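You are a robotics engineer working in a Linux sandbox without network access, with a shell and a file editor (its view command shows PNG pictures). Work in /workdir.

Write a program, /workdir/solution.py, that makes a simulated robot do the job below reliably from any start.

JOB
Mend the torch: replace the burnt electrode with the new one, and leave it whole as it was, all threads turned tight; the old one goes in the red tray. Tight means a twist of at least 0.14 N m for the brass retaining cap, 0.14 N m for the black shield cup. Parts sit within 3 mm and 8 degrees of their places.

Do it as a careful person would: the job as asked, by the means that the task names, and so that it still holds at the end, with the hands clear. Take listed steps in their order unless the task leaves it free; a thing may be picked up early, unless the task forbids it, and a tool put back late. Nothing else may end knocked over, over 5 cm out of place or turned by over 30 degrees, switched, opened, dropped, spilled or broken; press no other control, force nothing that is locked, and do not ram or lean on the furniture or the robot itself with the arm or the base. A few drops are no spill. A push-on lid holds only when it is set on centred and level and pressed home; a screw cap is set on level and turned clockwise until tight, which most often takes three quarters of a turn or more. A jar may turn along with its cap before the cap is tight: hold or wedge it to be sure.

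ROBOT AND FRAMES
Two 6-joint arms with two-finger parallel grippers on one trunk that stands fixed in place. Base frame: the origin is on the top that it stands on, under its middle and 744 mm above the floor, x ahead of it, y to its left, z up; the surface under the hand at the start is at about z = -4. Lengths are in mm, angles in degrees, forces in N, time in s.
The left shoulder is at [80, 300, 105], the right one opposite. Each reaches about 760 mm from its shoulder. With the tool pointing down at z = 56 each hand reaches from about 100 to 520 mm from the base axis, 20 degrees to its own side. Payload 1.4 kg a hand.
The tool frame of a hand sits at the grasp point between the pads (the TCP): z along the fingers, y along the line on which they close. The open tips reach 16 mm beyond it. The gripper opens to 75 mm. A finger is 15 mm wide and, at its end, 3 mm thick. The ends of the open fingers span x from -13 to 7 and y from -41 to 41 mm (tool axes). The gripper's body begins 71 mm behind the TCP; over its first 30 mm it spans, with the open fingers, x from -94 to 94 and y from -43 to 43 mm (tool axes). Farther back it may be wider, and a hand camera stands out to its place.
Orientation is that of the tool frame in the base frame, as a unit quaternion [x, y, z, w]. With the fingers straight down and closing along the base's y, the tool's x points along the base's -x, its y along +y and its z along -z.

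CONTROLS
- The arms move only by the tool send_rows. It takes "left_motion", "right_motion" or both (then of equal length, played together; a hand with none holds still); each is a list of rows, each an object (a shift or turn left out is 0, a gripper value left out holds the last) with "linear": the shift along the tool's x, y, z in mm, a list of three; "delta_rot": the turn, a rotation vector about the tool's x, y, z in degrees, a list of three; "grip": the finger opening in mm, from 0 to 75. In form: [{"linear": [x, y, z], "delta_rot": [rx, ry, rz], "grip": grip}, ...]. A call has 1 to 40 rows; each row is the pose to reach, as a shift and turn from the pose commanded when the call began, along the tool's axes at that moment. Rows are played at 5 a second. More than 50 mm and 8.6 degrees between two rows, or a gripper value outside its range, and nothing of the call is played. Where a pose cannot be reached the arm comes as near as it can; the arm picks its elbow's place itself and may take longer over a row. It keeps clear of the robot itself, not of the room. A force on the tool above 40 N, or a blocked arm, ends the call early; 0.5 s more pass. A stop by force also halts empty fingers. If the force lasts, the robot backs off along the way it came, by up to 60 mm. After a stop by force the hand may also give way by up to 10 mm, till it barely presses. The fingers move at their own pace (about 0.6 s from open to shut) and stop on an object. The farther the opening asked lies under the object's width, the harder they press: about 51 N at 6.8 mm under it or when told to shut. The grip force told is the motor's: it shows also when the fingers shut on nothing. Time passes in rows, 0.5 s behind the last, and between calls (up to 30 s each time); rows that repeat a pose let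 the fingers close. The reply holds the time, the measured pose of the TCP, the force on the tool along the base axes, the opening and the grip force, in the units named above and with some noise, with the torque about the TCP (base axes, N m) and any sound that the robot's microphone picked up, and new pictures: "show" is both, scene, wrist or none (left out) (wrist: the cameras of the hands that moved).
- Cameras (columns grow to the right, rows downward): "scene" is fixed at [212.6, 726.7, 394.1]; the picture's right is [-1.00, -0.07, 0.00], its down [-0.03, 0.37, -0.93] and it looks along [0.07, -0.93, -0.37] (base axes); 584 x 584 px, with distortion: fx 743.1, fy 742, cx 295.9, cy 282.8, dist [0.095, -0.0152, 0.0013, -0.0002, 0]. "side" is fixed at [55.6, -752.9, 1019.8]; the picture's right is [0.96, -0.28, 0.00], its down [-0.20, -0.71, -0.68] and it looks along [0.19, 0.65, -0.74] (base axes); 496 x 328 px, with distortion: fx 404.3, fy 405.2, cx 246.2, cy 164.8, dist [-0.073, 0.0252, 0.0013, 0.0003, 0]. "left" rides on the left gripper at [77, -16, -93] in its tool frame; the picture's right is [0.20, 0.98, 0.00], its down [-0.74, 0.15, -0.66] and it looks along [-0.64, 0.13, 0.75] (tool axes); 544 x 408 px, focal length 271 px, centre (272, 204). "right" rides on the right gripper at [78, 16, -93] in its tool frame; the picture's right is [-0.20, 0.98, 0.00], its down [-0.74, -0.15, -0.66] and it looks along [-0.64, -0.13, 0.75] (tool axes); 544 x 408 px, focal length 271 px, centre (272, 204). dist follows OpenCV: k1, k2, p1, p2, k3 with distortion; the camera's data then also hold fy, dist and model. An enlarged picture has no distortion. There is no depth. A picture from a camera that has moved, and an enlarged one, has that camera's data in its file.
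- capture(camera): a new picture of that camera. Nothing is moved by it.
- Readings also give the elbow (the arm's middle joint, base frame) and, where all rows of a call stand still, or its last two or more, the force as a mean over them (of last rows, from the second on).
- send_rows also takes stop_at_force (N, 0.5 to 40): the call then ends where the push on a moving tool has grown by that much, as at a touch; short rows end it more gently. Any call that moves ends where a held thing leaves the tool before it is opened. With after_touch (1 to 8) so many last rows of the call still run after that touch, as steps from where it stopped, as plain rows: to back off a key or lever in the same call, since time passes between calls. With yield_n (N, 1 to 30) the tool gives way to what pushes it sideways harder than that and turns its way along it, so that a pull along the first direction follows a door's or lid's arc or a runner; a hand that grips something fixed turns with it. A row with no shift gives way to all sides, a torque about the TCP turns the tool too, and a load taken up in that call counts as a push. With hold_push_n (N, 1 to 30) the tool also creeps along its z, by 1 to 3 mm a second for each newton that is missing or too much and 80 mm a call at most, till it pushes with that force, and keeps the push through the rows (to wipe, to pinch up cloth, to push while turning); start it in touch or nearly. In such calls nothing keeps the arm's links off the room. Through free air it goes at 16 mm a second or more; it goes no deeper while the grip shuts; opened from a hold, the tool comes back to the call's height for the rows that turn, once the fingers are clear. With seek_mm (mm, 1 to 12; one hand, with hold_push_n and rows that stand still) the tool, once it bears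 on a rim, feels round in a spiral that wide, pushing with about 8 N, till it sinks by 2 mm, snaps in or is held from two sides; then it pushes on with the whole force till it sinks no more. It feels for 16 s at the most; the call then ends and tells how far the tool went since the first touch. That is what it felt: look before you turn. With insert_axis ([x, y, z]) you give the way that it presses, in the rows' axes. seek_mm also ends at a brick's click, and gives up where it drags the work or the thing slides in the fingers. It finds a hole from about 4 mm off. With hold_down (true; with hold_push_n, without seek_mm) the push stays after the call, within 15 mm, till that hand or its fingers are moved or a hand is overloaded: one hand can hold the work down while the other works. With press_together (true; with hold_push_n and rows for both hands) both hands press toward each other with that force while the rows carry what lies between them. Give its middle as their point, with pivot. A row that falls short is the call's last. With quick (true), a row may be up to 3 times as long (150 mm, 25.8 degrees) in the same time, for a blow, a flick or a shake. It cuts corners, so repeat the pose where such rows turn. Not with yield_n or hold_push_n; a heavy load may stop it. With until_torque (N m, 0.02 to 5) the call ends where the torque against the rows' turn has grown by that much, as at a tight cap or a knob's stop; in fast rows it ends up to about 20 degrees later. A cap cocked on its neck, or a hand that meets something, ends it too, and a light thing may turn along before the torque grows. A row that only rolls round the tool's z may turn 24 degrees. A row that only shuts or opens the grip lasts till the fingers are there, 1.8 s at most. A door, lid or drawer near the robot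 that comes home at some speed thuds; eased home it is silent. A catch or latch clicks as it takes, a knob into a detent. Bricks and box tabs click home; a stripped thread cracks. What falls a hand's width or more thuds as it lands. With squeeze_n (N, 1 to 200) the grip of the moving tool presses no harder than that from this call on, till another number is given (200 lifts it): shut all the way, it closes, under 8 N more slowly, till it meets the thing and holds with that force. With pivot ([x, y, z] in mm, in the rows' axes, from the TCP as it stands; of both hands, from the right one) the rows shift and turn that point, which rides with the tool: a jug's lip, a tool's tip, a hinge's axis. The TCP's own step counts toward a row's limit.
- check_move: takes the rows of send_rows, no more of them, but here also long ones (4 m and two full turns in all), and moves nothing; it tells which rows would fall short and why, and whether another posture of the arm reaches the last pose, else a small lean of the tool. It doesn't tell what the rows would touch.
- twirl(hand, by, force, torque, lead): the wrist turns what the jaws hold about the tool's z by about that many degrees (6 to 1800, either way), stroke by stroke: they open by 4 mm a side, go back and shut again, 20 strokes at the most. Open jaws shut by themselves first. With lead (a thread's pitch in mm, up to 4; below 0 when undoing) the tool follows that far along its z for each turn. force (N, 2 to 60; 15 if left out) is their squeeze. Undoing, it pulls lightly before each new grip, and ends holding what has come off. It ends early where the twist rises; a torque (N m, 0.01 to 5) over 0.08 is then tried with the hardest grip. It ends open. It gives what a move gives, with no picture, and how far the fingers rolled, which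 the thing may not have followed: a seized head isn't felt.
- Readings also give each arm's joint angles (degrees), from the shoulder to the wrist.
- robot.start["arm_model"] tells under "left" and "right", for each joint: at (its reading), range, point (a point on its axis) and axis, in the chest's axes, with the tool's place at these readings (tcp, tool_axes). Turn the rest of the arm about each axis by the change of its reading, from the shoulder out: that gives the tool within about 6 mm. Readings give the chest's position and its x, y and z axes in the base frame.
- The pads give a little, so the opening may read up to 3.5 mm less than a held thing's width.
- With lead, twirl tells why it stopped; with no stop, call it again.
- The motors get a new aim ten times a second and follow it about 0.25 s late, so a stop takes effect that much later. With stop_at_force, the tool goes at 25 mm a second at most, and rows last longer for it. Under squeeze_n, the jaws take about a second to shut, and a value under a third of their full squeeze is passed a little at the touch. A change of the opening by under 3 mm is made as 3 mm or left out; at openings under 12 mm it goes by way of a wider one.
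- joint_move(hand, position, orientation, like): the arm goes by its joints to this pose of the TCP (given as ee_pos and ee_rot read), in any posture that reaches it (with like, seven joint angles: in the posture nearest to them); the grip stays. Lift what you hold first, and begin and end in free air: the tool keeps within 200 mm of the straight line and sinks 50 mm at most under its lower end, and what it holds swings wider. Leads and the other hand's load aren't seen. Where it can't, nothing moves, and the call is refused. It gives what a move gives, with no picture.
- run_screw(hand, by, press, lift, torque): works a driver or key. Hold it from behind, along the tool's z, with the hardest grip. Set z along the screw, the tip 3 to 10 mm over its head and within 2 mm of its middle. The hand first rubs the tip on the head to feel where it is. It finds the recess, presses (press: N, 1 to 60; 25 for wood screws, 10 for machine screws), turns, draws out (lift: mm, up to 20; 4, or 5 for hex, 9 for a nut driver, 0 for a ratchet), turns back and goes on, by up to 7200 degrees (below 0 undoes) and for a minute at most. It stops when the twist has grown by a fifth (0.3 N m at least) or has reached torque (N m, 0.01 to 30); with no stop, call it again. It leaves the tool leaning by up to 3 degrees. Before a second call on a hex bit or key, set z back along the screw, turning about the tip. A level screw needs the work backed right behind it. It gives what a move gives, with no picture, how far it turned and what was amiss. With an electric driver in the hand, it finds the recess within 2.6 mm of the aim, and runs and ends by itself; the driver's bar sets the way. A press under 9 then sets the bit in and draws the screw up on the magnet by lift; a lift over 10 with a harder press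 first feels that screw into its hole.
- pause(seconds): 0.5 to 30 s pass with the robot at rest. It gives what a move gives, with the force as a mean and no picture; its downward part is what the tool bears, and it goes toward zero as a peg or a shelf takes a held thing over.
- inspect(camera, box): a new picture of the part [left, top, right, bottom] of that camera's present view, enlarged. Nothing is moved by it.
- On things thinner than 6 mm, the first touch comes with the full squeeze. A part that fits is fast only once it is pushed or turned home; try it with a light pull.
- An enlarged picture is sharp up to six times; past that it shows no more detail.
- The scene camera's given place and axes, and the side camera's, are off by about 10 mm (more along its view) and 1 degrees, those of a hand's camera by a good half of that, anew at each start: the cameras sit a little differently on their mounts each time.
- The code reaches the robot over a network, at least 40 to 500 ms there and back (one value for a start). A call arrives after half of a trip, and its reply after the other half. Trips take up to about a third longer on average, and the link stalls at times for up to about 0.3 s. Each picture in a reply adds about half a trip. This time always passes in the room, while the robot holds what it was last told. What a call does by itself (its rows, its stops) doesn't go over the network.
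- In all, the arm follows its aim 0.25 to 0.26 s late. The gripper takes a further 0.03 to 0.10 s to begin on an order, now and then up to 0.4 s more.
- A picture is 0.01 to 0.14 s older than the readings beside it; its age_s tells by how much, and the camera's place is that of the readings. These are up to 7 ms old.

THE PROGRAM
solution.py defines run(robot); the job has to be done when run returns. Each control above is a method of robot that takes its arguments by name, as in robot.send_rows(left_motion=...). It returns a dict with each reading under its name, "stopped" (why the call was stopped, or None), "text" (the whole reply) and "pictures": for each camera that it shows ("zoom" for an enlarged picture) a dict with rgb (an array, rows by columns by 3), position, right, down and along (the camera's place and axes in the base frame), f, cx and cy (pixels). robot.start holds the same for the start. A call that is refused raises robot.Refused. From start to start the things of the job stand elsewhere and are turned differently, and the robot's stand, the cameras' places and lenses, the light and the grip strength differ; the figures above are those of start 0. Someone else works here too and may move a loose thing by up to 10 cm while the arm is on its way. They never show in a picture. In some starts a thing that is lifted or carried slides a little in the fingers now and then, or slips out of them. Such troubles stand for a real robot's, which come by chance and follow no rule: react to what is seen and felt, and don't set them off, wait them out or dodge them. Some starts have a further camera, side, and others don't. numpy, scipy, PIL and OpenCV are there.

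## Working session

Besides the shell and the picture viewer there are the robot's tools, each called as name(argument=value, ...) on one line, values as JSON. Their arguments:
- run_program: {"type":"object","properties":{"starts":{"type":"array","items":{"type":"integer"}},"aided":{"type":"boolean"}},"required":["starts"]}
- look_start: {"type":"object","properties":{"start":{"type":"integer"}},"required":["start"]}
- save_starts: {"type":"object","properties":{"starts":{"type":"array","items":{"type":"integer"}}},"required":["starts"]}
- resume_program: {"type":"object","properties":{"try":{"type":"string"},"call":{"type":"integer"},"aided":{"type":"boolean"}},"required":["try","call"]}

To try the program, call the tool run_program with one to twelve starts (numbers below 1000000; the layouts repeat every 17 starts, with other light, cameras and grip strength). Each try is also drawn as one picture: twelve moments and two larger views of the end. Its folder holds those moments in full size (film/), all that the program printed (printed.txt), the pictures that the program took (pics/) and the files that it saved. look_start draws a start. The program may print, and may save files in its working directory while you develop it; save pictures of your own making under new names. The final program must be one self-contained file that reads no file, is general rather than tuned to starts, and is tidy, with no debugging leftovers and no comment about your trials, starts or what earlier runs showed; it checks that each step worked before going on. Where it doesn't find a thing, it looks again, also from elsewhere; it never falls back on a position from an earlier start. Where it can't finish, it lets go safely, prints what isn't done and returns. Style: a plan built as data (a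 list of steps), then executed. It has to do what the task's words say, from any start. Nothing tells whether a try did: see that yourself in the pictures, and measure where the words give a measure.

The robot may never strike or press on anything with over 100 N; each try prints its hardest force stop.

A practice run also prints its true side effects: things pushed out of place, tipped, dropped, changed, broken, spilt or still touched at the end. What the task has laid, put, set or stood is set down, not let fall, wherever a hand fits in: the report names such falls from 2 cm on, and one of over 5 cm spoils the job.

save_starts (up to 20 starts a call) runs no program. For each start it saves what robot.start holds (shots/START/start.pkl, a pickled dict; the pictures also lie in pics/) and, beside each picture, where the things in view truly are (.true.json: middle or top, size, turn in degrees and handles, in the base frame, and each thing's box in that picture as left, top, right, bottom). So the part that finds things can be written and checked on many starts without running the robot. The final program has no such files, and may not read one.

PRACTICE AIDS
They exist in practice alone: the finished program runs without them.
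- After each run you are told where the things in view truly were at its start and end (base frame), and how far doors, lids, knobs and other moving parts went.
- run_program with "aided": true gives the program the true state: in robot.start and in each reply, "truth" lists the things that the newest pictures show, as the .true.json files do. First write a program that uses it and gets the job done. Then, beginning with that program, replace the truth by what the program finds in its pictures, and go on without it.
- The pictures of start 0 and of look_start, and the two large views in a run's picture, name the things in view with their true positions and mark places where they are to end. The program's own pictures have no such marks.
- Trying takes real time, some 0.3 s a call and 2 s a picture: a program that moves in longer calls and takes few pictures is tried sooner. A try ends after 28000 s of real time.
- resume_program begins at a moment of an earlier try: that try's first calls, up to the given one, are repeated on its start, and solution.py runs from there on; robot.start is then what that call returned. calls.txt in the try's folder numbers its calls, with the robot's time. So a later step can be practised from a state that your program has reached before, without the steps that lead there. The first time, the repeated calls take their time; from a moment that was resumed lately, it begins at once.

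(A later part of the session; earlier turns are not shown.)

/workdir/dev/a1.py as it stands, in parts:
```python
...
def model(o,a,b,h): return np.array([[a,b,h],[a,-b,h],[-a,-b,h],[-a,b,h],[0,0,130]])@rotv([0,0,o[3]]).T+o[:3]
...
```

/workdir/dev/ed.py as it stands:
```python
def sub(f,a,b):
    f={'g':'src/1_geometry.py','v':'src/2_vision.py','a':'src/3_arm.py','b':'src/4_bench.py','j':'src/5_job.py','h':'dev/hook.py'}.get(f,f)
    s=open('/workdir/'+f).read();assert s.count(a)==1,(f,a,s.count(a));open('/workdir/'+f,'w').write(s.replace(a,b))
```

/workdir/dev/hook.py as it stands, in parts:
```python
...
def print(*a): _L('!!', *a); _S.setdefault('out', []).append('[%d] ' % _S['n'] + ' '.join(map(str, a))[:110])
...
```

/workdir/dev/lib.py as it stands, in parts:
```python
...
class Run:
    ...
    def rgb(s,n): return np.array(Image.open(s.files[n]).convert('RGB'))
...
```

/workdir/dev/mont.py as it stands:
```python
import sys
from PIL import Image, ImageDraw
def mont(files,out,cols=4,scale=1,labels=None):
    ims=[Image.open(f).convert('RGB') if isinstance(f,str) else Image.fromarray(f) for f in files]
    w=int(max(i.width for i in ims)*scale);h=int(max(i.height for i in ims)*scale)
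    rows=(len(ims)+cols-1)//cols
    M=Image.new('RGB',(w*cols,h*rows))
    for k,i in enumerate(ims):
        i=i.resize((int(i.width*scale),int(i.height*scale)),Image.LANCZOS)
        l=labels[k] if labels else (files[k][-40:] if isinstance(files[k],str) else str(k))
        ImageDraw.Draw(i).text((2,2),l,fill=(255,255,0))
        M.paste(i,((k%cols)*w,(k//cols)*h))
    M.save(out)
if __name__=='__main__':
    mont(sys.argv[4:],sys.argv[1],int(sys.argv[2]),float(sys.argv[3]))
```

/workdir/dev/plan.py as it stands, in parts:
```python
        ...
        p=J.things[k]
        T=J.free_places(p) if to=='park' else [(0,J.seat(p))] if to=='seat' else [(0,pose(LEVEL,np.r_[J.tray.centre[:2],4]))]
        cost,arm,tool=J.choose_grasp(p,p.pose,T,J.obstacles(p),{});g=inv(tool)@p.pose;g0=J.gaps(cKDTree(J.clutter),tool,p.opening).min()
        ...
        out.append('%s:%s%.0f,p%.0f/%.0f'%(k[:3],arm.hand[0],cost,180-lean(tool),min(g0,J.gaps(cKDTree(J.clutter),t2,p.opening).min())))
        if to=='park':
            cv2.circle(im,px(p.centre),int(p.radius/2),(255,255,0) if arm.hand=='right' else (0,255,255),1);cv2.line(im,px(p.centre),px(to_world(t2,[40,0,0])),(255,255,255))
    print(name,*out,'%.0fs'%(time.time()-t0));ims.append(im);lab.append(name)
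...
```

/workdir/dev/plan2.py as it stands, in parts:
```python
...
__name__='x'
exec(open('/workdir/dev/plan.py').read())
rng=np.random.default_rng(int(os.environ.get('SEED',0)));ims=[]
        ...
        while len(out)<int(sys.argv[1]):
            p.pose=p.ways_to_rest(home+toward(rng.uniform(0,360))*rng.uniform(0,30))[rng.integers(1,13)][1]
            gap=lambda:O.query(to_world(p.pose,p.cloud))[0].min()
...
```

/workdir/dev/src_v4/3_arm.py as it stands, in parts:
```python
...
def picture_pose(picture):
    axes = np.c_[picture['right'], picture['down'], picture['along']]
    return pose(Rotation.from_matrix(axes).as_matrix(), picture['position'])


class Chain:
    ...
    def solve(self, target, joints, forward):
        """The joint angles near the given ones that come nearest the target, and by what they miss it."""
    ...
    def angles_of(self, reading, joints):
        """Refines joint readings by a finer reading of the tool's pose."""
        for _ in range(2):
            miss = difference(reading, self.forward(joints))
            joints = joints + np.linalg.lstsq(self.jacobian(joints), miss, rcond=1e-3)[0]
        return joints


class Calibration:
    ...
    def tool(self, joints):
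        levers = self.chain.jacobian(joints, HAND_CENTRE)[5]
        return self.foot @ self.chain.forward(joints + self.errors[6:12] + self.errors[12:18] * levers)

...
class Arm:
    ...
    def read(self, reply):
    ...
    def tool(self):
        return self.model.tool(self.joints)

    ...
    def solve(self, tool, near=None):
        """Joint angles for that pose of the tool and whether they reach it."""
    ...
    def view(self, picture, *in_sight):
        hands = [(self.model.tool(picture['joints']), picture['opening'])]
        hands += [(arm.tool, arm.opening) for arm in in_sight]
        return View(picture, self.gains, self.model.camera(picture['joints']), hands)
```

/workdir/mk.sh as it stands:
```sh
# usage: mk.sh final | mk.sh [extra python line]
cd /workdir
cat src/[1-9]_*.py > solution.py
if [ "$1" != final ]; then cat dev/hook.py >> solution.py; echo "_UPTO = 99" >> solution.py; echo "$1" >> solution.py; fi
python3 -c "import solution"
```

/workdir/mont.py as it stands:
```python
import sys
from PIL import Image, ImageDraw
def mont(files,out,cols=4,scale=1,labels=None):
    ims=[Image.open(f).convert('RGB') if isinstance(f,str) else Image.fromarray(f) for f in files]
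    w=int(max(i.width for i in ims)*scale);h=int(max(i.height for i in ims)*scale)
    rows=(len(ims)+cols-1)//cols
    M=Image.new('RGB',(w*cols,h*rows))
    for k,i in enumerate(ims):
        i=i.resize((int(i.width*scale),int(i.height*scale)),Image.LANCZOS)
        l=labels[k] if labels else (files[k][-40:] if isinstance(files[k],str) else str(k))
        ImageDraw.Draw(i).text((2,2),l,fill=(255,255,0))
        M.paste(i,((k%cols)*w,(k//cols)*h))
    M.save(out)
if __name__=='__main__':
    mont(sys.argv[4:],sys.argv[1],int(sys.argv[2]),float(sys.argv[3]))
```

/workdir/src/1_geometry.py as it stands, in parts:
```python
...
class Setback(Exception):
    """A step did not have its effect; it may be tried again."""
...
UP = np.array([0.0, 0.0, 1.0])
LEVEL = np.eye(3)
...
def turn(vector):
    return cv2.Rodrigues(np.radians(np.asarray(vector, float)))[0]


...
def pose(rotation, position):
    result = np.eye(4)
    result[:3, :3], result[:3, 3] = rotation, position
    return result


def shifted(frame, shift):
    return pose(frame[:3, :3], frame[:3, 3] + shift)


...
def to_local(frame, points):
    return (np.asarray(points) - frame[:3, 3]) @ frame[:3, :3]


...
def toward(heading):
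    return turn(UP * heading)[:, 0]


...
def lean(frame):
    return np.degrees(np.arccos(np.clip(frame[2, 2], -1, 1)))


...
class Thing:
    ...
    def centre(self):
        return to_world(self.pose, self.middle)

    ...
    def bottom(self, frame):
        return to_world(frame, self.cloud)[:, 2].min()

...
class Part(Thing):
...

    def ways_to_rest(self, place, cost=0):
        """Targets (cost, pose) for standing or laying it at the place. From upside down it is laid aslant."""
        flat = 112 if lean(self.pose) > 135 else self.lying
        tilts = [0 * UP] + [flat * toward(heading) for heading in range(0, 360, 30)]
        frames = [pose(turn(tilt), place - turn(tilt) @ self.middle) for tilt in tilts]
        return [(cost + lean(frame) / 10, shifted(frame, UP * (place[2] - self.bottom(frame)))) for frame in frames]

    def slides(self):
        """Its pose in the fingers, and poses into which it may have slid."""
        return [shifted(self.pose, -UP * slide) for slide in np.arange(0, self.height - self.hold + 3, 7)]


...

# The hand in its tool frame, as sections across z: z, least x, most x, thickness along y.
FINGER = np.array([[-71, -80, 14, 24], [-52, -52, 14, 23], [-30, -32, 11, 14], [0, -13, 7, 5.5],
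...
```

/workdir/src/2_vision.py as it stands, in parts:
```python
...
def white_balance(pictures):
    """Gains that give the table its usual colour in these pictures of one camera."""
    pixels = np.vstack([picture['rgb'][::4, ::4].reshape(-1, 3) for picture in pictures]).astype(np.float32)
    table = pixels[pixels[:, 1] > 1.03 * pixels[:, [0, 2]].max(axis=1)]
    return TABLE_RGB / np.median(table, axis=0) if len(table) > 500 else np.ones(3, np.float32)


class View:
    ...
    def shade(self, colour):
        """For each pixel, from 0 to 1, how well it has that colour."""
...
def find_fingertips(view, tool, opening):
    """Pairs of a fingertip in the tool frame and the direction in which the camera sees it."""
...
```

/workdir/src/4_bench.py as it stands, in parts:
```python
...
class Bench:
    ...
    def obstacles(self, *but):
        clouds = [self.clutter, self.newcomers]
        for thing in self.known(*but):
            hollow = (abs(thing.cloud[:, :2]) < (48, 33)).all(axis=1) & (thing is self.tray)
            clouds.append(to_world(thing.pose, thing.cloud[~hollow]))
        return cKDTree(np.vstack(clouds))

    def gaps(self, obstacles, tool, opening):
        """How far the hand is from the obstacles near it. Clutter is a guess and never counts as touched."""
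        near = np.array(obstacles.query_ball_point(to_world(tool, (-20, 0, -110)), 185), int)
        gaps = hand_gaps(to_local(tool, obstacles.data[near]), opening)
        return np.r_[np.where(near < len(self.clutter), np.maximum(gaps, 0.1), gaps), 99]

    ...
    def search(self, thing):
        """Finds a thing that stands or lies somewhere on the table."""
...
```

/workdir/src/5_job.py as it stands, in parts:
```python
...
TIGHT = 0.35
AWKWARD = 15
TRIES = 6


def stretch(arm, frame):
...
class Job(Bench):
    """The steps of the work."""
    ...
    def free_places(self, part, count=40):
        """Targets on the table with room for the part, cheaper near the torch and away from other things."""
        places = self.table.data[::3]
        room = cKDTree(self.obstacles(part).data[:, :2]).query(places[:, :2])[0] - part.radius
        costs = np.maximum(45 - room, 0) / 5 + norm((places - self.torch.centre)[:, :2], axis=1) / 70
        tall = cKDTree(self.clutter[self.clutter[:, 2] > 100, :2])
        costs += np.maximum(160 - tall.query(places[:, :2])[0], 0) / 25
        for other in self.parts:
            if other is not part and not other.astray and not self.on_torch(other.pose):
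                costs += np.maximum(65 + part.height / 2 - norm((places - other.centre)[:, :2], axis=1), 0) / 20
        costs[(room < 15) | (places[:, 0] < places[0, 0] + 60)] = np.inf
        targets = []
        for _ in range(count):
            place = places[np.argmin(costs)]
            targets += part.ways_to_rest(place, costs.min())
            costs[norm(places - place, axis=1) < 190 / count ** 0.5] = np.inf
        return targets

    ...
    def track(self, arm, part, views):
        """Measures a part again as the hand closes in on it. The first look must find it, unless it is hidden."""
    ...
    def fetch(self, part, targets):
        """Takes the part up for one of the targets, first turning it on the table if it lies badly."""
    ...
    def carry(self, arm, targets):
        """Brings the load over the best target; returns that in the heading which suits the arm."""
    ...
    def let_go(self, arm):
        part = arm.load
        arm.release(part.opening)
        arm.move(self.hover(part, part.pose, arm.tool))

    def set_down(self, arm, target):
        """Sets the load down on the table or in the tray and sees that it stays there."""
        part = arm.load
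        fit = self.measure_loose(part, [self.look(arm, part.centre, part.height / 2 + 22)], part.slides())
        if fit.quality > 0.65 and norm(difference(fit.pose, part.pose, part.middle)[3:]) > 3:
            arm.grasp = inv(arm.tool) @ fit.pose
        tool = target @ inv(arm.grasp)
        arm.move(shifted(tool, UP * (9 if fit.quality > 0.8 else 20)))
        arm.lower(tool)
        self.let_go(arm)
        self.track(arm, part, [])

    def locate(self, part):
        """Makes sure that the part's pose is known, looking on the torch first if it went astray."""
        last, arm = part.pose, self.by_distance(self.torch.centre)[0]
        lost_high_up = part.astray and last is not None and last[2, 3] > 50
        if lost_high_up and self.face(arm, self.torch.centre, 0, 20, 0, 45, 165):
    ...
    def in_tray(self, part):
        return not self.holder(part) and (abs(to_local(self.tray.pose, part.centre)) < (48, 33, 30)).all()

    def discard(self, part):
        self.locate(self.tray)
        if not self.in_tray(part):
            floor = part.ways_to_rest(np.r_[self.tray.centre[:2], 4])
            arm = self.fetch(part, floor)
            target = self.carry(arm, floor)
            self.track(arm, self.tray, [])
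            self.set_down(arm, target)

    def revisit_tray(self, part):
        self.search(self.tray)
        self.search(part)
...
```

View /workdir/v/b.png

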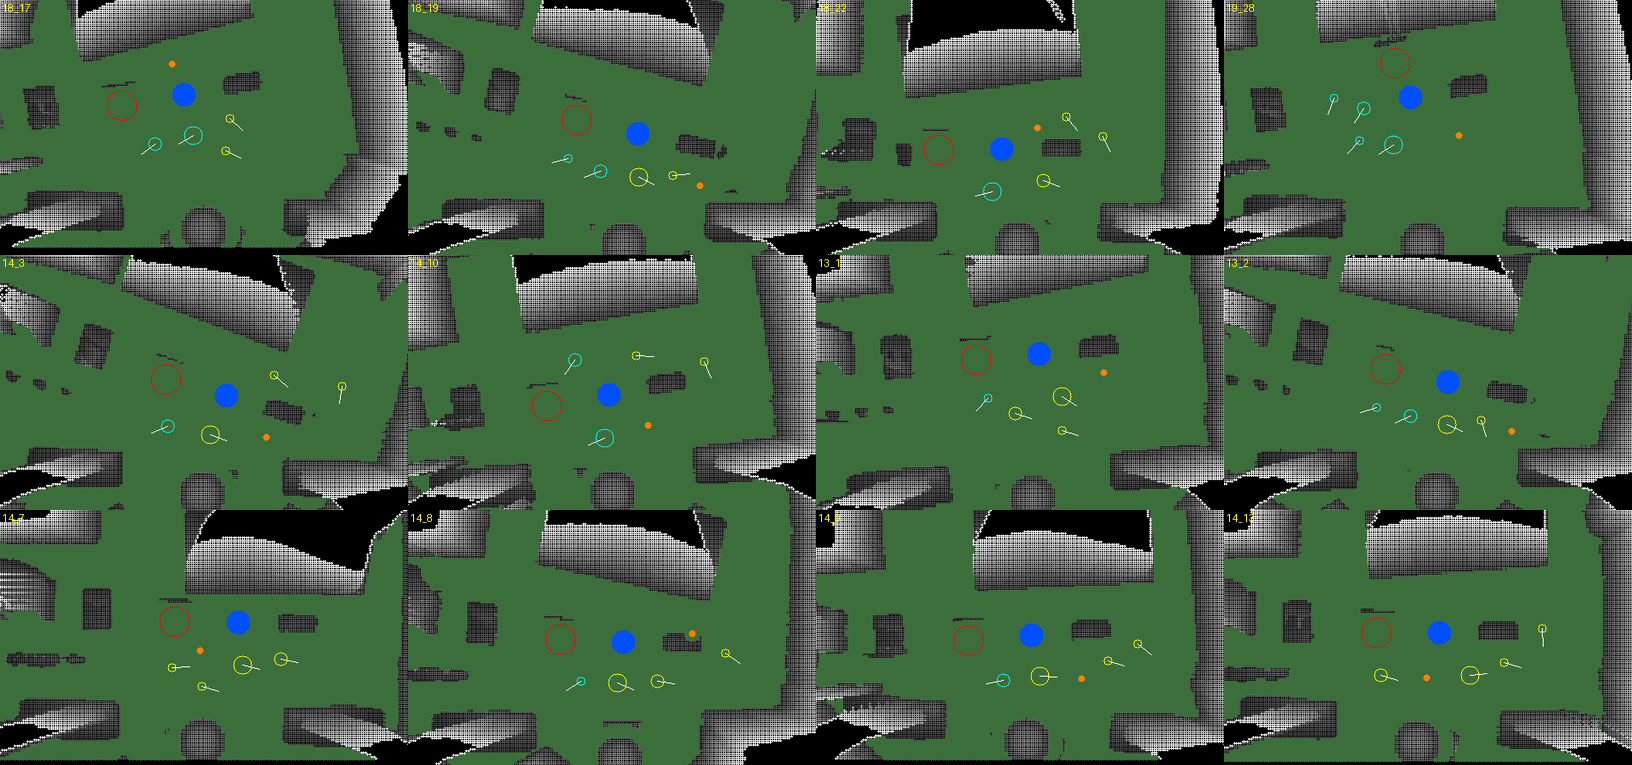

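```bash
cd /workdir && cat > dev/e.py <<'E'
exec(open('/workdir/dev/ed.py').read())
s=open('/workdir/src/1_geometry.py').read()
a=s.index('    def ways_to_rest');b=s.index('    def slides')
sub('g',s[a:b],'''    def ways_to_rest(self, place, cost, tilt):
        """Targets (cost, pose) for setting it down at the place, leaning by that much to any side."""
        turns = [turn(tilt * toward(heading)) for heading in range(0, 360, 30 if tilt else 360)]
        frames = [pose(rotation, place - rotation @ self.middle) for rotation in turns]
        return [(cost, shifted(frame, UP * (place[2] - self.bottom(frame)))) for frame in frames]

''')
sub('j','''        targets = []
        for _ in range(count):
            place = places[np.argmin(costs)]
            targets += part.ways_to_rest(place, costs.min())
''','''        targets, tilt = [], 112 if lean(part.pose) > 135 else part.lying
        for _ in range(count):
            place = places[np.argmin(costs)]
            targets += part.ways_to_rest(place, costs.min(), 0) + part.ways_to_rest(place, costs.min() + 10, tilt)
''')
sub('j','''            floor = part.ways_to_rest(np.r_[self.tray.centre[:2], 4])
''','''            floor = [target for way in WAYS_INTO_TRAY for target in part.ways_to_rest(np.r_[self.tray.centre[:2], 4], *way)]
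''')
sub('j','''            self.track(arm, self.tray, [])
            self.set_down(arm, target)
''','''            self.track(arm, self.tray, [])
            self.set_down(arm, target)
        if not self.in_tray(part):
            raise Setback(f'the {part.name} is not in the tray')
''')
sub('j','''        self.let_go(arm)
        self.track(arm, part, [])

''','''        self.let_go(arm)
        if lean(target) < 1:
            self.track(arm, part, [])
        else:
            self.search(part)

''')
sub('j','''AWKWARD = 15
''','''AWKWARD = 15
# Cost and tilt of the ways to put the old electrode down.
WAYS_INTO_TRAY = ((0, 90), (0.5, 70), (1.5, 50), (7, 0))
''')
sub('dev/plan.py',"[(0,pose(LEVEL,np.r_[J.tray.centre[:2],4]))]","[t for w in WAYS_INTO_TRAY for t in p.ways_to_rest(np.r_[J.tray.centre[:2],4],*w)]")
sub('dev/plan.py',"        if to=='park':\n","        if to=='tray': out[-1]+=' <tilt %.0f pitch %.0f gap %.0f q %s>'%(lean(F),180-lean(t2),J.gaps(J.obstacles(p),t2,p.opening).min(),arm.solve(t2)[0].round())\n        if to=='park':\n")
sub('dev/plan2.py',"rng.uniform(0,30))[rng.integers(1,13)]","rng.uniform(0,30),0,p.lying)[rng.integers(0,12)]")
E
python3 dev/e.py; python3 dev/plan.py 18_17 18_19 18_22 19_28 14_3 14_10 13_1 13_2 14_7 14_8 14_9 14_13 13_4 13_6 14_14 14_15 14_16| sed -E 's/cup.*(bur.*>).* ([0-9]+s)/\1 \2/; s/ +/ /g'
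```

```text
18_17 bur:l10,p40/13 <tilt 50 pitch 10 gap 13 q [ 17. 18. 108. 60. 86. 18.]> 7s
18_19 bur:l9,p40/30 <tilt 50 pitch 10 gap 15 q [39. 26. 97. 63. 90. 10.]> 8s
18_22 bur:l8,p40/23 <tilt 50 pitch 10 gap 19 q [ 23. 7. 123. 61. 84. 23.]> 10s
19_28 bur:l15,p30/8 <tilt 50 pitch 20 gap 8 q [ 17. 26. 101. 45. 71. 109.]> 8s
14_3 bur:l10,p40/31 <tilt 50 pitch 10 gap 15 q [41. 27. 94. 67. 88. 11.]> 11s
14_10 bur:l9,p40/35 <tilt 50 pitch 10 gap 17 q [ 34. 14. 114. 61. 84. 29.]> 12s
13_1 bur:l10,p40/27 <tilt 50 pitch 10 gap 20 q [29. 36. 83. 70. 85. 26.]> 7s
13_2 bur:l9,p40/37 <tilt 50 pitch 10 gap 18 q [ 33. 24. 101. 61. 86. 32.]> 8s
14_7 bur:r12,p30/43 <tilt 50 pitch 20 gap 15 q [ 72. 27. 98. 45. 108. -108.]> 8s
14_8 bur:l9,p40/33 <tilt 50 pitch 10 gap 18 q [ 28. 24. 102. 68. 84. 20.]> 9s
14_9 bur:l9,p40/23 <tilt 50 pitch 10 gap 18 q [ 31. 10. 119. 54. 85. 31.]> 10s
14_13 bur:l9,p40/26 <tilt 50 pitch 10 gap 20 q [ 34. 21. 105. 61. 84. 36.]> 14s
13_4 bur:l10,p30/21 <tilt 50 pitch 20 gap 11 q [ 19. 26. 103. 65. 75. 47.]> 10s
13_6 bur:l10,p40/34 <tilt 50 pitch 10 gap 14 q [ 46. 13. 116. 61. 86. 16.]> 10s
14_14 bur:l11,p40/33 <tilt 50 pitch 10 gap 15 q [ 59. 25. 97. 64. 93. -27.]> 12s
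14_15 bur:l10,p40/41 <tilt 50 pitch 10 gap 16 q [ 76. -12. 139. 47. 96. -103.]> 12s
14_16 bur:r11,p40/43 <tilt 50 pitch 10 gap 17 q [ 59. 35. 83. 64. 101. -91.]> 7s
```

```bash
cd /workdir && cat > dev/e.py <<'E'
exec(open('/workdir/dev/ed.py').read())
sub('j','''            floor = [target for way in WAYS_INTO_TRAY for target in part.ways_to_rest(np.r_[self.tray.centre[:2], 4], *way)]
            arm = self.fetch(part, floor)
            target = self.carry(arm, floor)
''','''            floor = np.r_[self.tray.centre[:2], TRAY_FLOOR]
            targets = [target for way in WAYS_INTO_TRAY for target in part.ways_to_rest(floor, *way)]
            arm = self.fetch(part, targets)
            target = self.carry(arm, targets)
''')
sub('j','''(abs(to_local(self.tray.pose, part.centre)) < (48, 33, 30)).all()''','''(abs(to_local(self.tray.pose, part.centre)) < TRAY_INSIDE).all()''')
sub('b','''(abs(thing.cloud[:, :2]) < (48, 33)).all(axis=1)''','''(abs(thing.cloud) < TRAY_INSIDE).all(axis=1)''')
sub('g','''# The hand in its tool frame''','''TRAY_FLOOR = 4
TRAY_INSIDE = (48, 33, 30)
# The hand in its tool frame''')
E
python3 dev/e.py; sh mk.sh "TRIES=6"; awk 'length>120{print FILENAME": "FNR": "length}' src/*.py
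```

```text
src/4_bench.py: 30: 123
src/5_job.py: 86: 124
```

run_program(starts=[33,34,35,36,37,38,39,40,41,42], aided=true)

```text
start 33: the program ran to its end; ended at 1285 s after 619 calls; force stops 0; side effects: none; picture: runs/024_start33/film.png
truly, at the start (base frame, mm): new electrode middle [227.0, -193.0, 14.0], turned -11.0 degrees; black shield cup middle [296.0, -118.0, 90.0], turned -105.0 degrees; red tray top [335.0, 27.0, -2.0], turned -105.0 degrees; brass outlet guide middle [379.0, 209.0, 12.0], turned -15.0 degrees; red pivot cap middle [316.0, 322.0, 2.0], turned 75.0 degrees; torch leaflet middle [462.0, -286.0, 126.0], turned -115.0 degrees; blue inlet guide middle [436.0, 190.0, 12.0], turned 165.0 degrees; yellow axle cap middle [300.0, 264.0, 2.0], turned 75.0 degrees; pressure roller middle [333.0, 385.0, 0.0], turned -105.0 degrees; black roll knob middle [351.0, 452.0, 6.0], turned 75.0 degrees; square-bored drive roll middle [370.0, 525.0, 0.0], turned -105.0 degrees; feed drive leaflet middle [700.0, 333.0, 126.0], turned -105.0 degrees; red tray middle [335.0, 27.0, 6.0], turned -105.0 degrees; pressure arm middle [474.0, 592.0, 13.0], turned -15.0 degrees; orange-knobbed tensioner middle [515.0, 667.0, 4.0], turned -105.0 degrees
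truly, at the end (base frame, mm): new electrode middle [297.0, -118.0, 86.0], turned 40.0 degrees; black shield cup middle [296.0, -118.0, 90.0], turned -9.0 degrees; burnt electrode middle [330.0, 27.0, 4.0], turned 66.0 degrees; red tray top [335.0, 27.0, -2.0], turned -105.0 degrees; yellow axle cap middle [300.0, 264.0, 2.0], turned 75.0 degrees; red pivot cap middle [316.0, 322.0, 2.0], turned 75.0 degrees; pressure roller middle [333.0, 385.0, 0.0], turned -105.0 degrees; brass outlet guide middle [379.0, 209.0, 12.0], turned -15.0 degrees; black roll knob middle [351.0, 452.0, 6.0], turned 75.0 degrees; torch leaflet middle [462.0, -286.0, 126.0], turned -115.0 degrees; blue inlet guide middle [436.0, 190.0, 12.0], turned 165.0 degrees; red tray middle [335.0, 27.0, 6.0], turned -105.0 degrees; pressure arm middle [474.0, 592.0, 13.0], turned -15.0 degrees
[619] The torch is mended.

start 34: the program ran to its end; ended at 1291 s after 654 calls; force stops 0; side effects: none; picture: runs/024_start34/film.png
truly, at the start (base frame, mm): new electrode middle [409.0, 85.0, 18.0], turned -2.0 degrees; black shield cup middle [338.0, 55.0, 94.0], turned -79.0 degrees; blue inlet guide middle [326.0, 392.0, 16.0], turned -168.0 degrees; red tray middle [308.0, 202.0, 10.0], turned -79.0 degrees; brass outlet guide middle [266.0, 384.0, 16.0], turned 12.0 degrees; torch leaflet middle [554.0, 119.0, 130.0], turned -73.0 degrees; yellow axle cap middle [172.0, 398.0, 6.0], turned 101.0 degrees; red pivot cap middle [160.0, 457.0, 6.0], turned 101.0 degrees; feed drive leaflet middle [499.0, 638.0, 130.0], turned -79.0 degrees; pressure roller middle [147.0, 521.0, 4.0], turned -79.0 degrees
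truly, at the end (base frame, mm): new electrode middle [338.0, 55.0, 90.0], turned 32.0 degrees; black shield cup middle [338.0, 55.0, 94.0], turned 41.0 degrees; burnt electrode middle [311.0, 203.0, 8.0], turned -60.0 degrees; red tray top [308.0, 202.0, 2.0], turned -79.0 degrees; brass outlet guide middle [266.0, 384.0, 16.0], turned 12.0 degrees; blue inlet guide middle [326.0, 392.0, 16.0], turned -168.0 degrees; yellow axle cap middle [172.0, 398.0, 6.0], turned 101.0 degrees; red pivot cap middle [160.0, 457.0, 6.0], turned 101.0 degrees; red tray middle [308.0, 202.0, 10.0], turned -79.0 degrees; pressure roller middle [147.0, 521.0, 4.0], turned -79.0 degrees; black roll knob middle [133.0, 589.0, 10.0], turned 101.0 degrees; square-bored drive roll middle [118.0, 663.0, 4.0], turned -79.0 degrees; feed drive leaflet middle [499.0, 638.0, 130.0], turned -79.0 degrees; torch leaflet middle [554.0, 119.0, 130.0], turned -73.0 degrees
[430] While trying to screw the retaining cap on: the retaining cap is not where it was
[654] The torch is mended.

start 35: the program ran to its end; ended at 1524 s after 658 calls; force stops 0; side effects: none; picture: runs/024_start35/film.png
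truly, at the start (base frame, mm): new electrode middle [290.0, -190.0, 15.0], turned -6.0 degrees; black shield cup middle [347.0, -43.0, 91.0], turned -89.0 degrees; red tray top [344.0, 107.0, -1.0], turned -89.0 degrees; blue inlet guide middle [395.0, 292.0, 13.0], turned -179.0 degrees; brass outlet guide middle [334.0, 294.0, 13.0], turned 1.0 degrees; yellow axle cap middle [244.0, 325.0, 3.0], turned 91.0 degrees; red pivot cap middle [242.0, 385.0, 3.0], turned 91.0 degrees; red tray middle [344.0, 107.0, 7.0], turned -89.0 degrees; pressure roller middle [241.0, 450.0, 1.0], turned -89.0 degrees; torch leaflet middle [589.0, -94.0, 128.0], turned -83.0 degrees; feed drive leaflet middle [609.0, 503.0, 128.0], turned -89.0 degrees; black roll knob middle [239.0, 520.0, 7.0], turned 91.0 degrees; square-bored drive roll middle [238.0, 595.0, 1.0], turned -89.0 degrees; pressure arm middle [319.0, 689.0, 15.0], turned 1.0 degrees
truly, at the end (base frame, mm): new electrode middle [347.0, -43.0, 87.0], turned 11.0 degrees; black shield cup middle [347.0, -43.0, 91.0], turned 49.0 degrees; burnt electrode middle [347.0, 105.0, 6.0], turned -95.0 degrees; red tray top [344.0, 107.0, -1.0], turned -89.0 degrees; yellow axle cap middle [244.0, 325.0, 3.0], turned 91.0 degrees; brass outlet guide middle [334.0, 294.0, 13.0], turned 1.0 degrees; red pivot cap middle [242.0, 385.0, 3.0], turned 91.0 degrees; blue inlet guide middle [395.0, 292.0, 13.0], turned -179.0 degrees; pressure roller middle [241.0, 450.0, 1.0], turned -89.0 degrees; red tray middle [344.0, 107.0, 7.0], turned -89.0 degrees; black roll knob middle [239.0, 520.0, 7.0], turned 91.0 degrees; square-bored drive roll middle [238.0, 595.0, 1.0], turned -89.0 degrees
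[155] While trying to take the shield cup off: the shield cup has slipped out of the fingers
[658] The torch is mended.

start 36: the program ran to its end; ended at 1193 s after 637 calls; force stops 0; side effects: none; picture: runs/024_start36/film.png
truly, at the start (base frame, mm): new electrode middle [141.0, -178.0, 11.0], turned 21.0 degrees; black shield cup middle [261.0, -30.0, 87.0], turned -102.0 degrees; red tray top [292.0, 116.0, -5.0], turned -102.0 degrees; blue inlet guide middle [384.0, 284.0, 9.0], turned 168.0 degrees; brass outlet guide middle [326.0, 300.0, 9.0], turned -12.0 degrees; yellow axle cap middle [245.0, 351.0, -1.0], turned 78.0 degrees; red pivot cap middle [257.0, 410.0, -1.0], turned 78.0 degrees; red tray middle [292.0, 116.0, 3.0], turned -102.0 degrees; pressure roller middle [271.0, 474.0, -3.0], turned -102.0 degrees; feed drive leaflet middle [641.0, 441.0, 124.0], turned -102.0 degrees; torch leaflet middle [517.0, -2.0, 124.0], turned -104.0 degrees; pressure arm middle [401.0, 689.0, 11.0], turned -12.0 degrees
truly, at the end (base frame, mm): new electrode middle [261.0, -31.0, 83.0], turned -52.0 degrees; black shield cup middle [261.0, -30.0, 87.0], turned 16.0 degrees; burnt electrode middle [296.0, 113.0, 2.0], turned -118.0 degrees; red tray top [292.0, 116.0, -5.0], turned -102.0 degrees; yellow axle cap middle [245.0, 351.0, -1.0], turned 78.0 degrees; brass outlet guide middle [326.0, 300.0, 9.0], turned -12.0 degrees; red pivot cap middle [257.0, 410.0, -1.0], turned 78.0 degrees; blue inlet guide middle [384.0, 284.0, 9.0], turned 168.0 degrees; pressure roller middle [271.0, 474.0, -3.0], turned -102.0 degrees; red tray middle [292.0, 116.0, 3.0], turned -102.0 degrees; torch leaflet middle [517.0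, -2.0, 124.0], turned -104.0 degrees; feed drive leaflet middle [641.0, 441.0, 124.0], turned -102.0 degrees
[637] The torch is mended.

start 37: the program ran to its end; ended at 1199 s after 634 calls; force stops 0; side effects: none; picture: runs/024_start37/film.png
truly, at the start (base frame, mm): new electrode middle [149.0, -149.0, 19.0], turned 161.0 degrees; black shield cup middle [241.0, -51.0, 95.0], turned -103.0 degrees; red tray top [276.0, 95.0, 3.0], turned -103.0 degrees; blue inlet guide middle [372.0, 260.0, 17.0], turned 167.0 degrees; brass outlet guide middle [315.0, 278.0, 17.0], turned -13.0 degrees; yellow axle cap middle [235.0, 331.0, 7.0], turned 77.0 degrees; red pivot cap middle [249.0, 389.0, 7.0], turned 77.0 degrees; feed drive leaflet middle [633.0, 411.0, 132.0], turned -103.0 degrees; red tray middle [276.0, 95.0, 11.0], turned -103.0 degrees; torch leaflet middle [506.0, -16.0, 132.0], turned -108.0 degrees; square-bored drive roll middle [297.0, 594.0, 5.0], turned -103.0 degrees; pressure arm middle [400.0, 664.0, 18.0], turned -13.0 degrees
truly, at the end (base frame, mm): new electrode middle [242.0, -51.0, 91.0], turned 111.0 degrees; black shield cup middle [241.0, -51.0, 95.0], turned 10.0 degrees; burnt electrode middle [280.0, 91.0, 9.0], turned -119.0 degrees; red tray top [276.0, 95.0, 3.0], turned -103.0 degrees; yellow axle cap middle [235.0, 331.0, 7.0], turned 77.0 degrees; brass outlet guide middle [315.0, 278.0, 17.0], turned -13.0 degrees; red pivot cap middle [249.0, 389.0, 7.0], turned 77.0 degrees; blue inlet guide middle [372.0, 260.0, 17.0], turned 167.0 degrees; red tray middle [276.0, 95.0, 11.0], turned -103.0 degrees; feed drive leaflet middle [633.0, 411.0, 132.0], turned -103.0 degrees; torch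 leaflet middle [506.0, -16.0, 132.0], turned -108.0 degrees
[634] The torch is mended.

start 38: the program ran to its end; ended at 1247 s after 663 calls; force stops 0; side effects: none; picture: runs/024_start38/film.png
truly, at the start (base frame, mm): new electrode middle [296.0, -177.0, 12.0], turned -150.0 degrees; black shield cup middle [282.0, -13.0, 88.0], turned -96.0 degrees; red tray top [297.0, 136.0, -4.0], turned -96.0 degrees; blue inlet guide middle [369.0, 313.0, 10.0], turned 175.0 degrees; brass outlet guide middle [310.0, 323.0, 10.0], turned -6.0 degrees; torch leaflet middle [487.0, -97.0, 125.0], turned -92.0 degrees; yellow axle cap middle [224.0, 364.0, 0.0], turned 84.0 degrees; red tray middle [297.0, 136.0, 4.0], turned -96.0 degrees; red pivot cap middle [229.0, 424.0, 0.0], turned 84.0 degrees; pressure roller middle [236.0, 489.0, -2.0], turned -96.0 degrees; feed drive leaflet middle [607.0, 497.0, 125.0], turned -96.0 degrees; black roll knob middle [243.0, 558.0, 4.0], turned 84.0 degrees; square-bored drive roll middle [250.0, 633.0, -2.0], turned -96.0 degrees; pressure arm middle [342.0, 717.0, 12.0], turned -6.0 degrees
truly, at the end (base frame, mm): new electrode middle [282.0, -13.0, 84.0], turned -96.0 degrees; black shield cup middle [282.0, -13.0, 88.0], turned 20.0 degrees; burnt electrode middle [295.0, 133.0, 3.0], turned 178.0 degrees; red tray top [297.0, 136.0, -4.0], turned -96.0 degrees; brass outlet guide middle [310.0, 323.0, 10.0], turned -6.0 degrees; yellow axle cap middle [224.0, 364.0, 0.0], turned 84.0 degrees; blue inlet guide middle [369.0, 313.0, 10.0], turned 175.0 degrees; red pivot cap middle [229.0, 424.0, 0.0], turned 84.0 degrees; red tray middle [297.0, 136.0, 4.0], turned -96.0 degrees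; pressure roller middle [236.0, 489.0, -2.0], turned -96.0 degrees; black roll knob middle [243.0, 558.0, 4.0], turned 84.0 degrees; torch leaflet middle [487.0, -97.0, 125.0], turned -92.0 degrees; square-bored drive roll middle [250.0, 633.0, -2.0], turned -96.0 degrees; feed drive leaflet middle [607.0, 497.0, 125.0], turned -96.0 degrees
[663] The torch is mended.

start 39: the program ran to its end; ended at 1486 s after 672 calls; force stops 0; side effects: none; picture: runs/024_start39/film.png
truly, at the start (base frame, mm): black shield cup middle [226.0, 40.0, 89.0], turned -89.0 degrees; red tray top [223.0, 190.0, -3.0], turned -89.0 degrees; blue inlet guide middle [274.0, 374.0, 11.0], turned -179.0 degrees; brass outlet guide middle [214.0, 376.0, 11.0], turned 1.0 degrees; red tray middle [223.0, 190.0, 5.0], turned -89.0 degrees; torch leaflet middle [465.0, 74.0, 125.0], turned -81.0 degrees; pressure roller middle [120.0, 532.0, -1.0], turned -89.0 degrees; feed drive leaflet middle [488.0, 586.0, 125.0], turned -89.0 degrees; black roll knob middle [118.0, 602.0, 5.0], turned 91.0 degrees; square-bored drive roll middle [117.0, 677.0, -1.0], turned -89.0 degrees
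truly, at the end (base frame, mm): black shield cup middle [226.0, 40.0, 89.0], turned 41.0 degrees; burnt electrode middle [226.0, 188.0, 3.0], turned -89.0 degrees; red tray top [223.0, 190.0, -3.0], turned -89.0 degrees; brass outlet guide middle [214.0, 376.0, 11.0], turned 1.0 degrees; blue inlet guide middle [274.0, 374.0, 11.0], turned -179.0 degrees; yellow axle cap middle [123.0, 407.0, 1.0], turned 91.0 degrees; red pivot cap middle [121.0, 467.0, 1.0], turned 91.0 degrees; red tray middle [223.0, 190.0, 5.0], turned -89.0 degrees; pressure roller middle [120.0, 532.0, -1.0], turned -89.0 degrees; black roll knob middle [118.0, 602.0, 5.0], turned 91.0 degrees; feed drive leaflet middle [488.0, 586.0, 125.0], turned -89.0 degrees; torch leaflet middle [465.0, 74.0, 125.0], turned -81.0 degrees; square-bored drive roll middle [117.0, 677.0, -1.0], turned -89.0 degrees
[240] While trying to take the retaining cap off: the retaining cap has slipped out of the fingers
[672] The torch is mended.

start 40: the program ran to its end; ended at 1389 s after 657 calls; force stops 0; side effects: none; picture: runs/024_start40/film.png
truly, at the start (base frame, mm): new electrode middle [83.0, -119.0, 17.0], turned -75.0 degrees; black shield cup middle [184.0, -22.0, 93.0], turned -96.0 degrees; red tray top [199.0, 127.0, 1.0], turned -96.0 degrees; blue inlet guide middle [273.0, 303.0, 15.0], turned 174.0 degrees; brass outlet guide middle [213.0, 313.0, 15.0], turned -6.0 degrees; feed drive leaflet middle [512.0, 486.0, 130.0], turned -96.0 degrees; red tray middle [199.0, 127.0, 9.0], turned -96.0 degrees; red pivot cap middle [134.0, 415.0, 5.0], turned 84.0 degrees; pressure roller middle [140.0, 480.0, 3.0], turned -96.0 degrees; torch leaflet middle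 [432.0, -159.0, 130.0], turned -108.0 degrees; black roll knob middle [148.0, 550.0, 9.0], turned 84.0 degrees; square-bored drive roll middle [155.0, 624.0, 3.0], turned -96.0 degrees
truly, at the end (base frame, mm): new electrode middle [183.0, -22.0, 89.0], turned -151.0 degrees; black shield cup middle [184.0, -22.0, 93.0], turned 9.0 degrees; burnt electrode middle [201.0, 136.0, 8.0], turned -88.0 degrees; red tray top [199.0, 127.0, 1.0], turned -96.0 degrees; brass outlet guide middle [213.0, 313.0, 15.0], turned -6.0 degrees; blue inlet guide middle [273.0, 303.0, 15.0], turned 174.0 degrees; red pivot cap middle [134.0, 415.0, 5.0], turned 84.0 degrees; red tray middle [199.0, 127.0, 9.0], turned -96.0 degrees; torch leaflet middle [432.0, -159.0, 130.0], turned -108.0 degrees; pressure roller middle [140.0, 480.0, 3.0], turned -96.0 degrees; black roll knob middle [148.0, 550.0, 9.0], turned 84.0 degrees; feed drive leaflet middle [512.0, 486.0, 130.0], turned -96.0 degrees; square-bored drive roll middle [155.0, 624.0, 3.0], turned -96.0 degrees
[533] While trying to screw the shield cup on: the shield cup is not where it was
[657] The torch is mended.

start 41: the program ran to its end; ended at 1326 s after 687 calls; force stops 0; side effects: none; picture: runs/024_start41/film.png
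truly, at the start (base frame, mm): new electrode middle [225.0, 7.0, 10.0], turned -27.0 degrees; black shield cup middle [293.0, -80.0, 87.0], turned -90.0 degrees; blue inlet guide middle [346.0, 254.0, 8.0], turned -180.0 degrees; brass outlet guide middle [286.0, 257.0, 8.0], turned 0.0 degrees; torch leaflet middle [457.0, -161.0, 123.0], turned -89.0 degrees; feed drive leaflet middle [564.0, 462.0, 123.0], turned -90.0 degrees; yellow axle cap middle [196.0, 290.0, -2.0], turned 90.0 degrees; red pivot cap middle [196.0, 350.0, -2.0], turned 90.0 degrees; pressure roller middle [195.0, 415.0, -4.0], turned -90.0 degrees; red tray middle [292.0, 70.0, 2.0], turned -90.0 degrees; black roll knob middle [195.0, 485.0, 2.0], turned 90.0 degrees; square-bored drive roll middle [195.0, 560.0, -4.0], turned -90.0 degrees; pressure arm middle [278.0, 652.0, 10.0], turned 0.0 degrees
truly, at the end (base frame, mm): new electrode middle [294.0, -80.0, 82.0], turned -17.0 degrees; black shield cup middle [293.0, -80.0, 87.0], turned 31.0 degrees; burnt electrode middle [291.0, 79.0, 1.0], turned 91.0 degrees; red tray top [292.0, 70.0, -6.0], turned -90.0 degrees; brass outlet guide middle [286.0, 257.0, 8.0], turned 0.0 degrees; yellow axle cap middle [196.0, 290.0, -2.0], turned 90.0 degrees; red pivot cap middle [196.0, 350.0, -2.0], turned 90.0 degrees; blue inlet guide middle [346.0, 254.0, 8.0], turned -180.0 degrees; pressure roller middle [195.0, 415.0, -4.0], turned -90.0 degrees; black roll knob middle [195.0, 485.0, 2.0], turned 90.0 degrees; red tray middle [292.0, 70.0, 2.0], turned -90.0 degrees; torch leaflet middle [457.0, -161.0, 123.0], turned -89.0 degrees; square-bored drive roll middle [195.0, 560.0, -4.0], turned -90.0 degrees; feed drive leaflet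 middle [564.0, 462.0, 123.0], turned -90.0 degrees; pressure arm middle [278.0, 652.0, 10.0], turned 0.0 degrees
[44] While trying to look over the table: the right camera does not see its fingertips
[687] The torch is mended.

start 42: the program ran to its end; ended at 1255 s after 659 calls; force stops 0; side effects: none; picture: runs/024_start42/film.png
truly, at the start (base frame, mm): new electrode middle [282.0, -175.0, 11.0], turned -135.0 degrees; black shield cup middle [264.0, -9.0, 87.0], turned -93.0 degrees; red tray top [272.0, 140.0, -5.0], turned -93.0 degrees; blue inlet guide middle [337.0, 320.0, 9.0], turned 177.0 degrees; brass outlet guide middle [277.0, 327.0, 9.0], turned -3.0 degrees; red tray middle [272.0, 140.0, 3.0], turned -93.0 degrees; yellow axle cap middle [189.0, 365.0, -1.0], turned 87.0 degrees; red pivot cap middle [192.0, 425.0, -1.0], turned 87.0 degrees; feed drive leaflet middle [566.0, 515.0, 123.0], turned -93.0 degrees; pressure roller middle [195.0, 490.0, -3.0], turned -93.0 degrees; torch leaflet middle [493.0, -30.0, 123.0], turned -103.0 degrees; black roll knob middle [199.0, 560.0, 3.0], turned 87.0 degrees; square-bored drive roll middle [203.0, 635.0, -3.0], turned -93.0 degrees
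truly, at the end (base frame, mm): new electrode middle [264.0, -9.0, 83.0], turned -80.0 degrees; black shield cup middle [264.0, -9.0, 87.0], turned 25.0 degrees; burnt electrode middle [274.0, 130.0, 1.0], turned 86.0 degrees; red tray top [272.0, 140.0, -5.0], turned -93.0 degrees; brass outlet guide middle [277.0, 327.0, 9.0], turned -3.0 degrees; yellow axle cap middle [189.0, 365.0, -1.0], turned 87.0 degrees; blue inlet guide middle [337.0, 320.0, 9.0], turned 177.0 degrees; red pivot cap middle [192.0, 425.0, -1.0], turned 87.0 degrees; red tray middle [272.0, 140.0, 3.0], turned -93.0 degrees; pressure roller middle [195.0, 490.0, -3.0], turned -93.0 degrees; black roll knob middle [199.0, 560.0, 3.0], turned 87.0 degrees; square-bored drive roll middle [203.0, 635.0, -3.0], turned -93.0 degrees; torch leaflet middle [493.0, -30.0, 123.0], turned -103.0 degrees; feed drive leaflet middle [566.0, 515.0, 123.0], turned -93.0 degrees
[252] While trying to take the nozzle off: the nozzle has slipped out of the fingers
[659] The torch is mended.
```

```bash
cd /workdir && cp -r src dev/src_v5 && cat > dev/tips.py <<'E'
exec(open('/workdir/dev/lib.py').read())
ims=[];lab=[]
def survey(R):
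    class Rb: start=R.D['start']
    J=Job(Rb);P={'left':([],[]),'right':([],[])}
    for n,(nm,kw,r) in enumerate(R.rec[:44],1):
        for a in J.arms:
            if a.hand+'_ee_pos' in r: a.read(r)
        if nm in('capture','inspect'):
            a=J.arms[kw['camera']=='right'];p=list(r['pictures'].values())[0]
            if a.model.mount is None: a.model.mount=inv(a.reading)@picture_pose(p)
            P[a.hand][nm=='inspect'].append({**p,'rgb':R.rgb(n),'joints':a.chain.angles_of(picture_pose(p)@inv(a.model.mount),a.joints),'opening':a.opening})
    for a in J.arms: a.gains=white_balance(P[a.hand][0])
    return J,P
if __name__=='__main__':
  out=[]
  for d in sorted(sum([glob.glob('/workdir/runs/%s*'%a) for a in sys.argv[1:]],[])):
    R=Run(d);J,P=survey(R);o=[]
    for a in J.arms:
        F=[(p,list(find_fingertips(a.view(p),a.model.tool(p['joints']),p['opening']))) for p in P[a.hand][1]];n=sum(len(f) for p,f in F);o.append(str(n))
        if n<int(os.environ.get('N',6)):
            for p,f in F:
                v=a.view(p);im=np.clip(v.rgb,0,255).astype(np.uint8);im[...,2][v.shade('finger')>.5]=200
                for t,u in f: cv2.circle(im,tuple((u*v.focal+v.centre).astype(int)),8,(255,0,0),2)
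                ims.append(im);lab.append(d[-2:]+a.hand)
    out.append(d.split('start')[1]+':'+'/'.join(o))
  print(*out)
  if ims: mont(ims[:16],'/workdir/v/a.png',4,.55,lab[:16])
E
python3 dev/tips.py 017 018 024
```

```text
20:11/7 21:10/6 25:7/8 27:9/10 28:8/12 29:10/10 31:10/6 32:11/9 17:10/14 18:11/12 19:10/5 22:7/10 33:9/9 34:10/14 35:11/13 36:10/5 37:11/7 38:9/9 39:5/12 40:12/7 41:10/2 42:7/7
```

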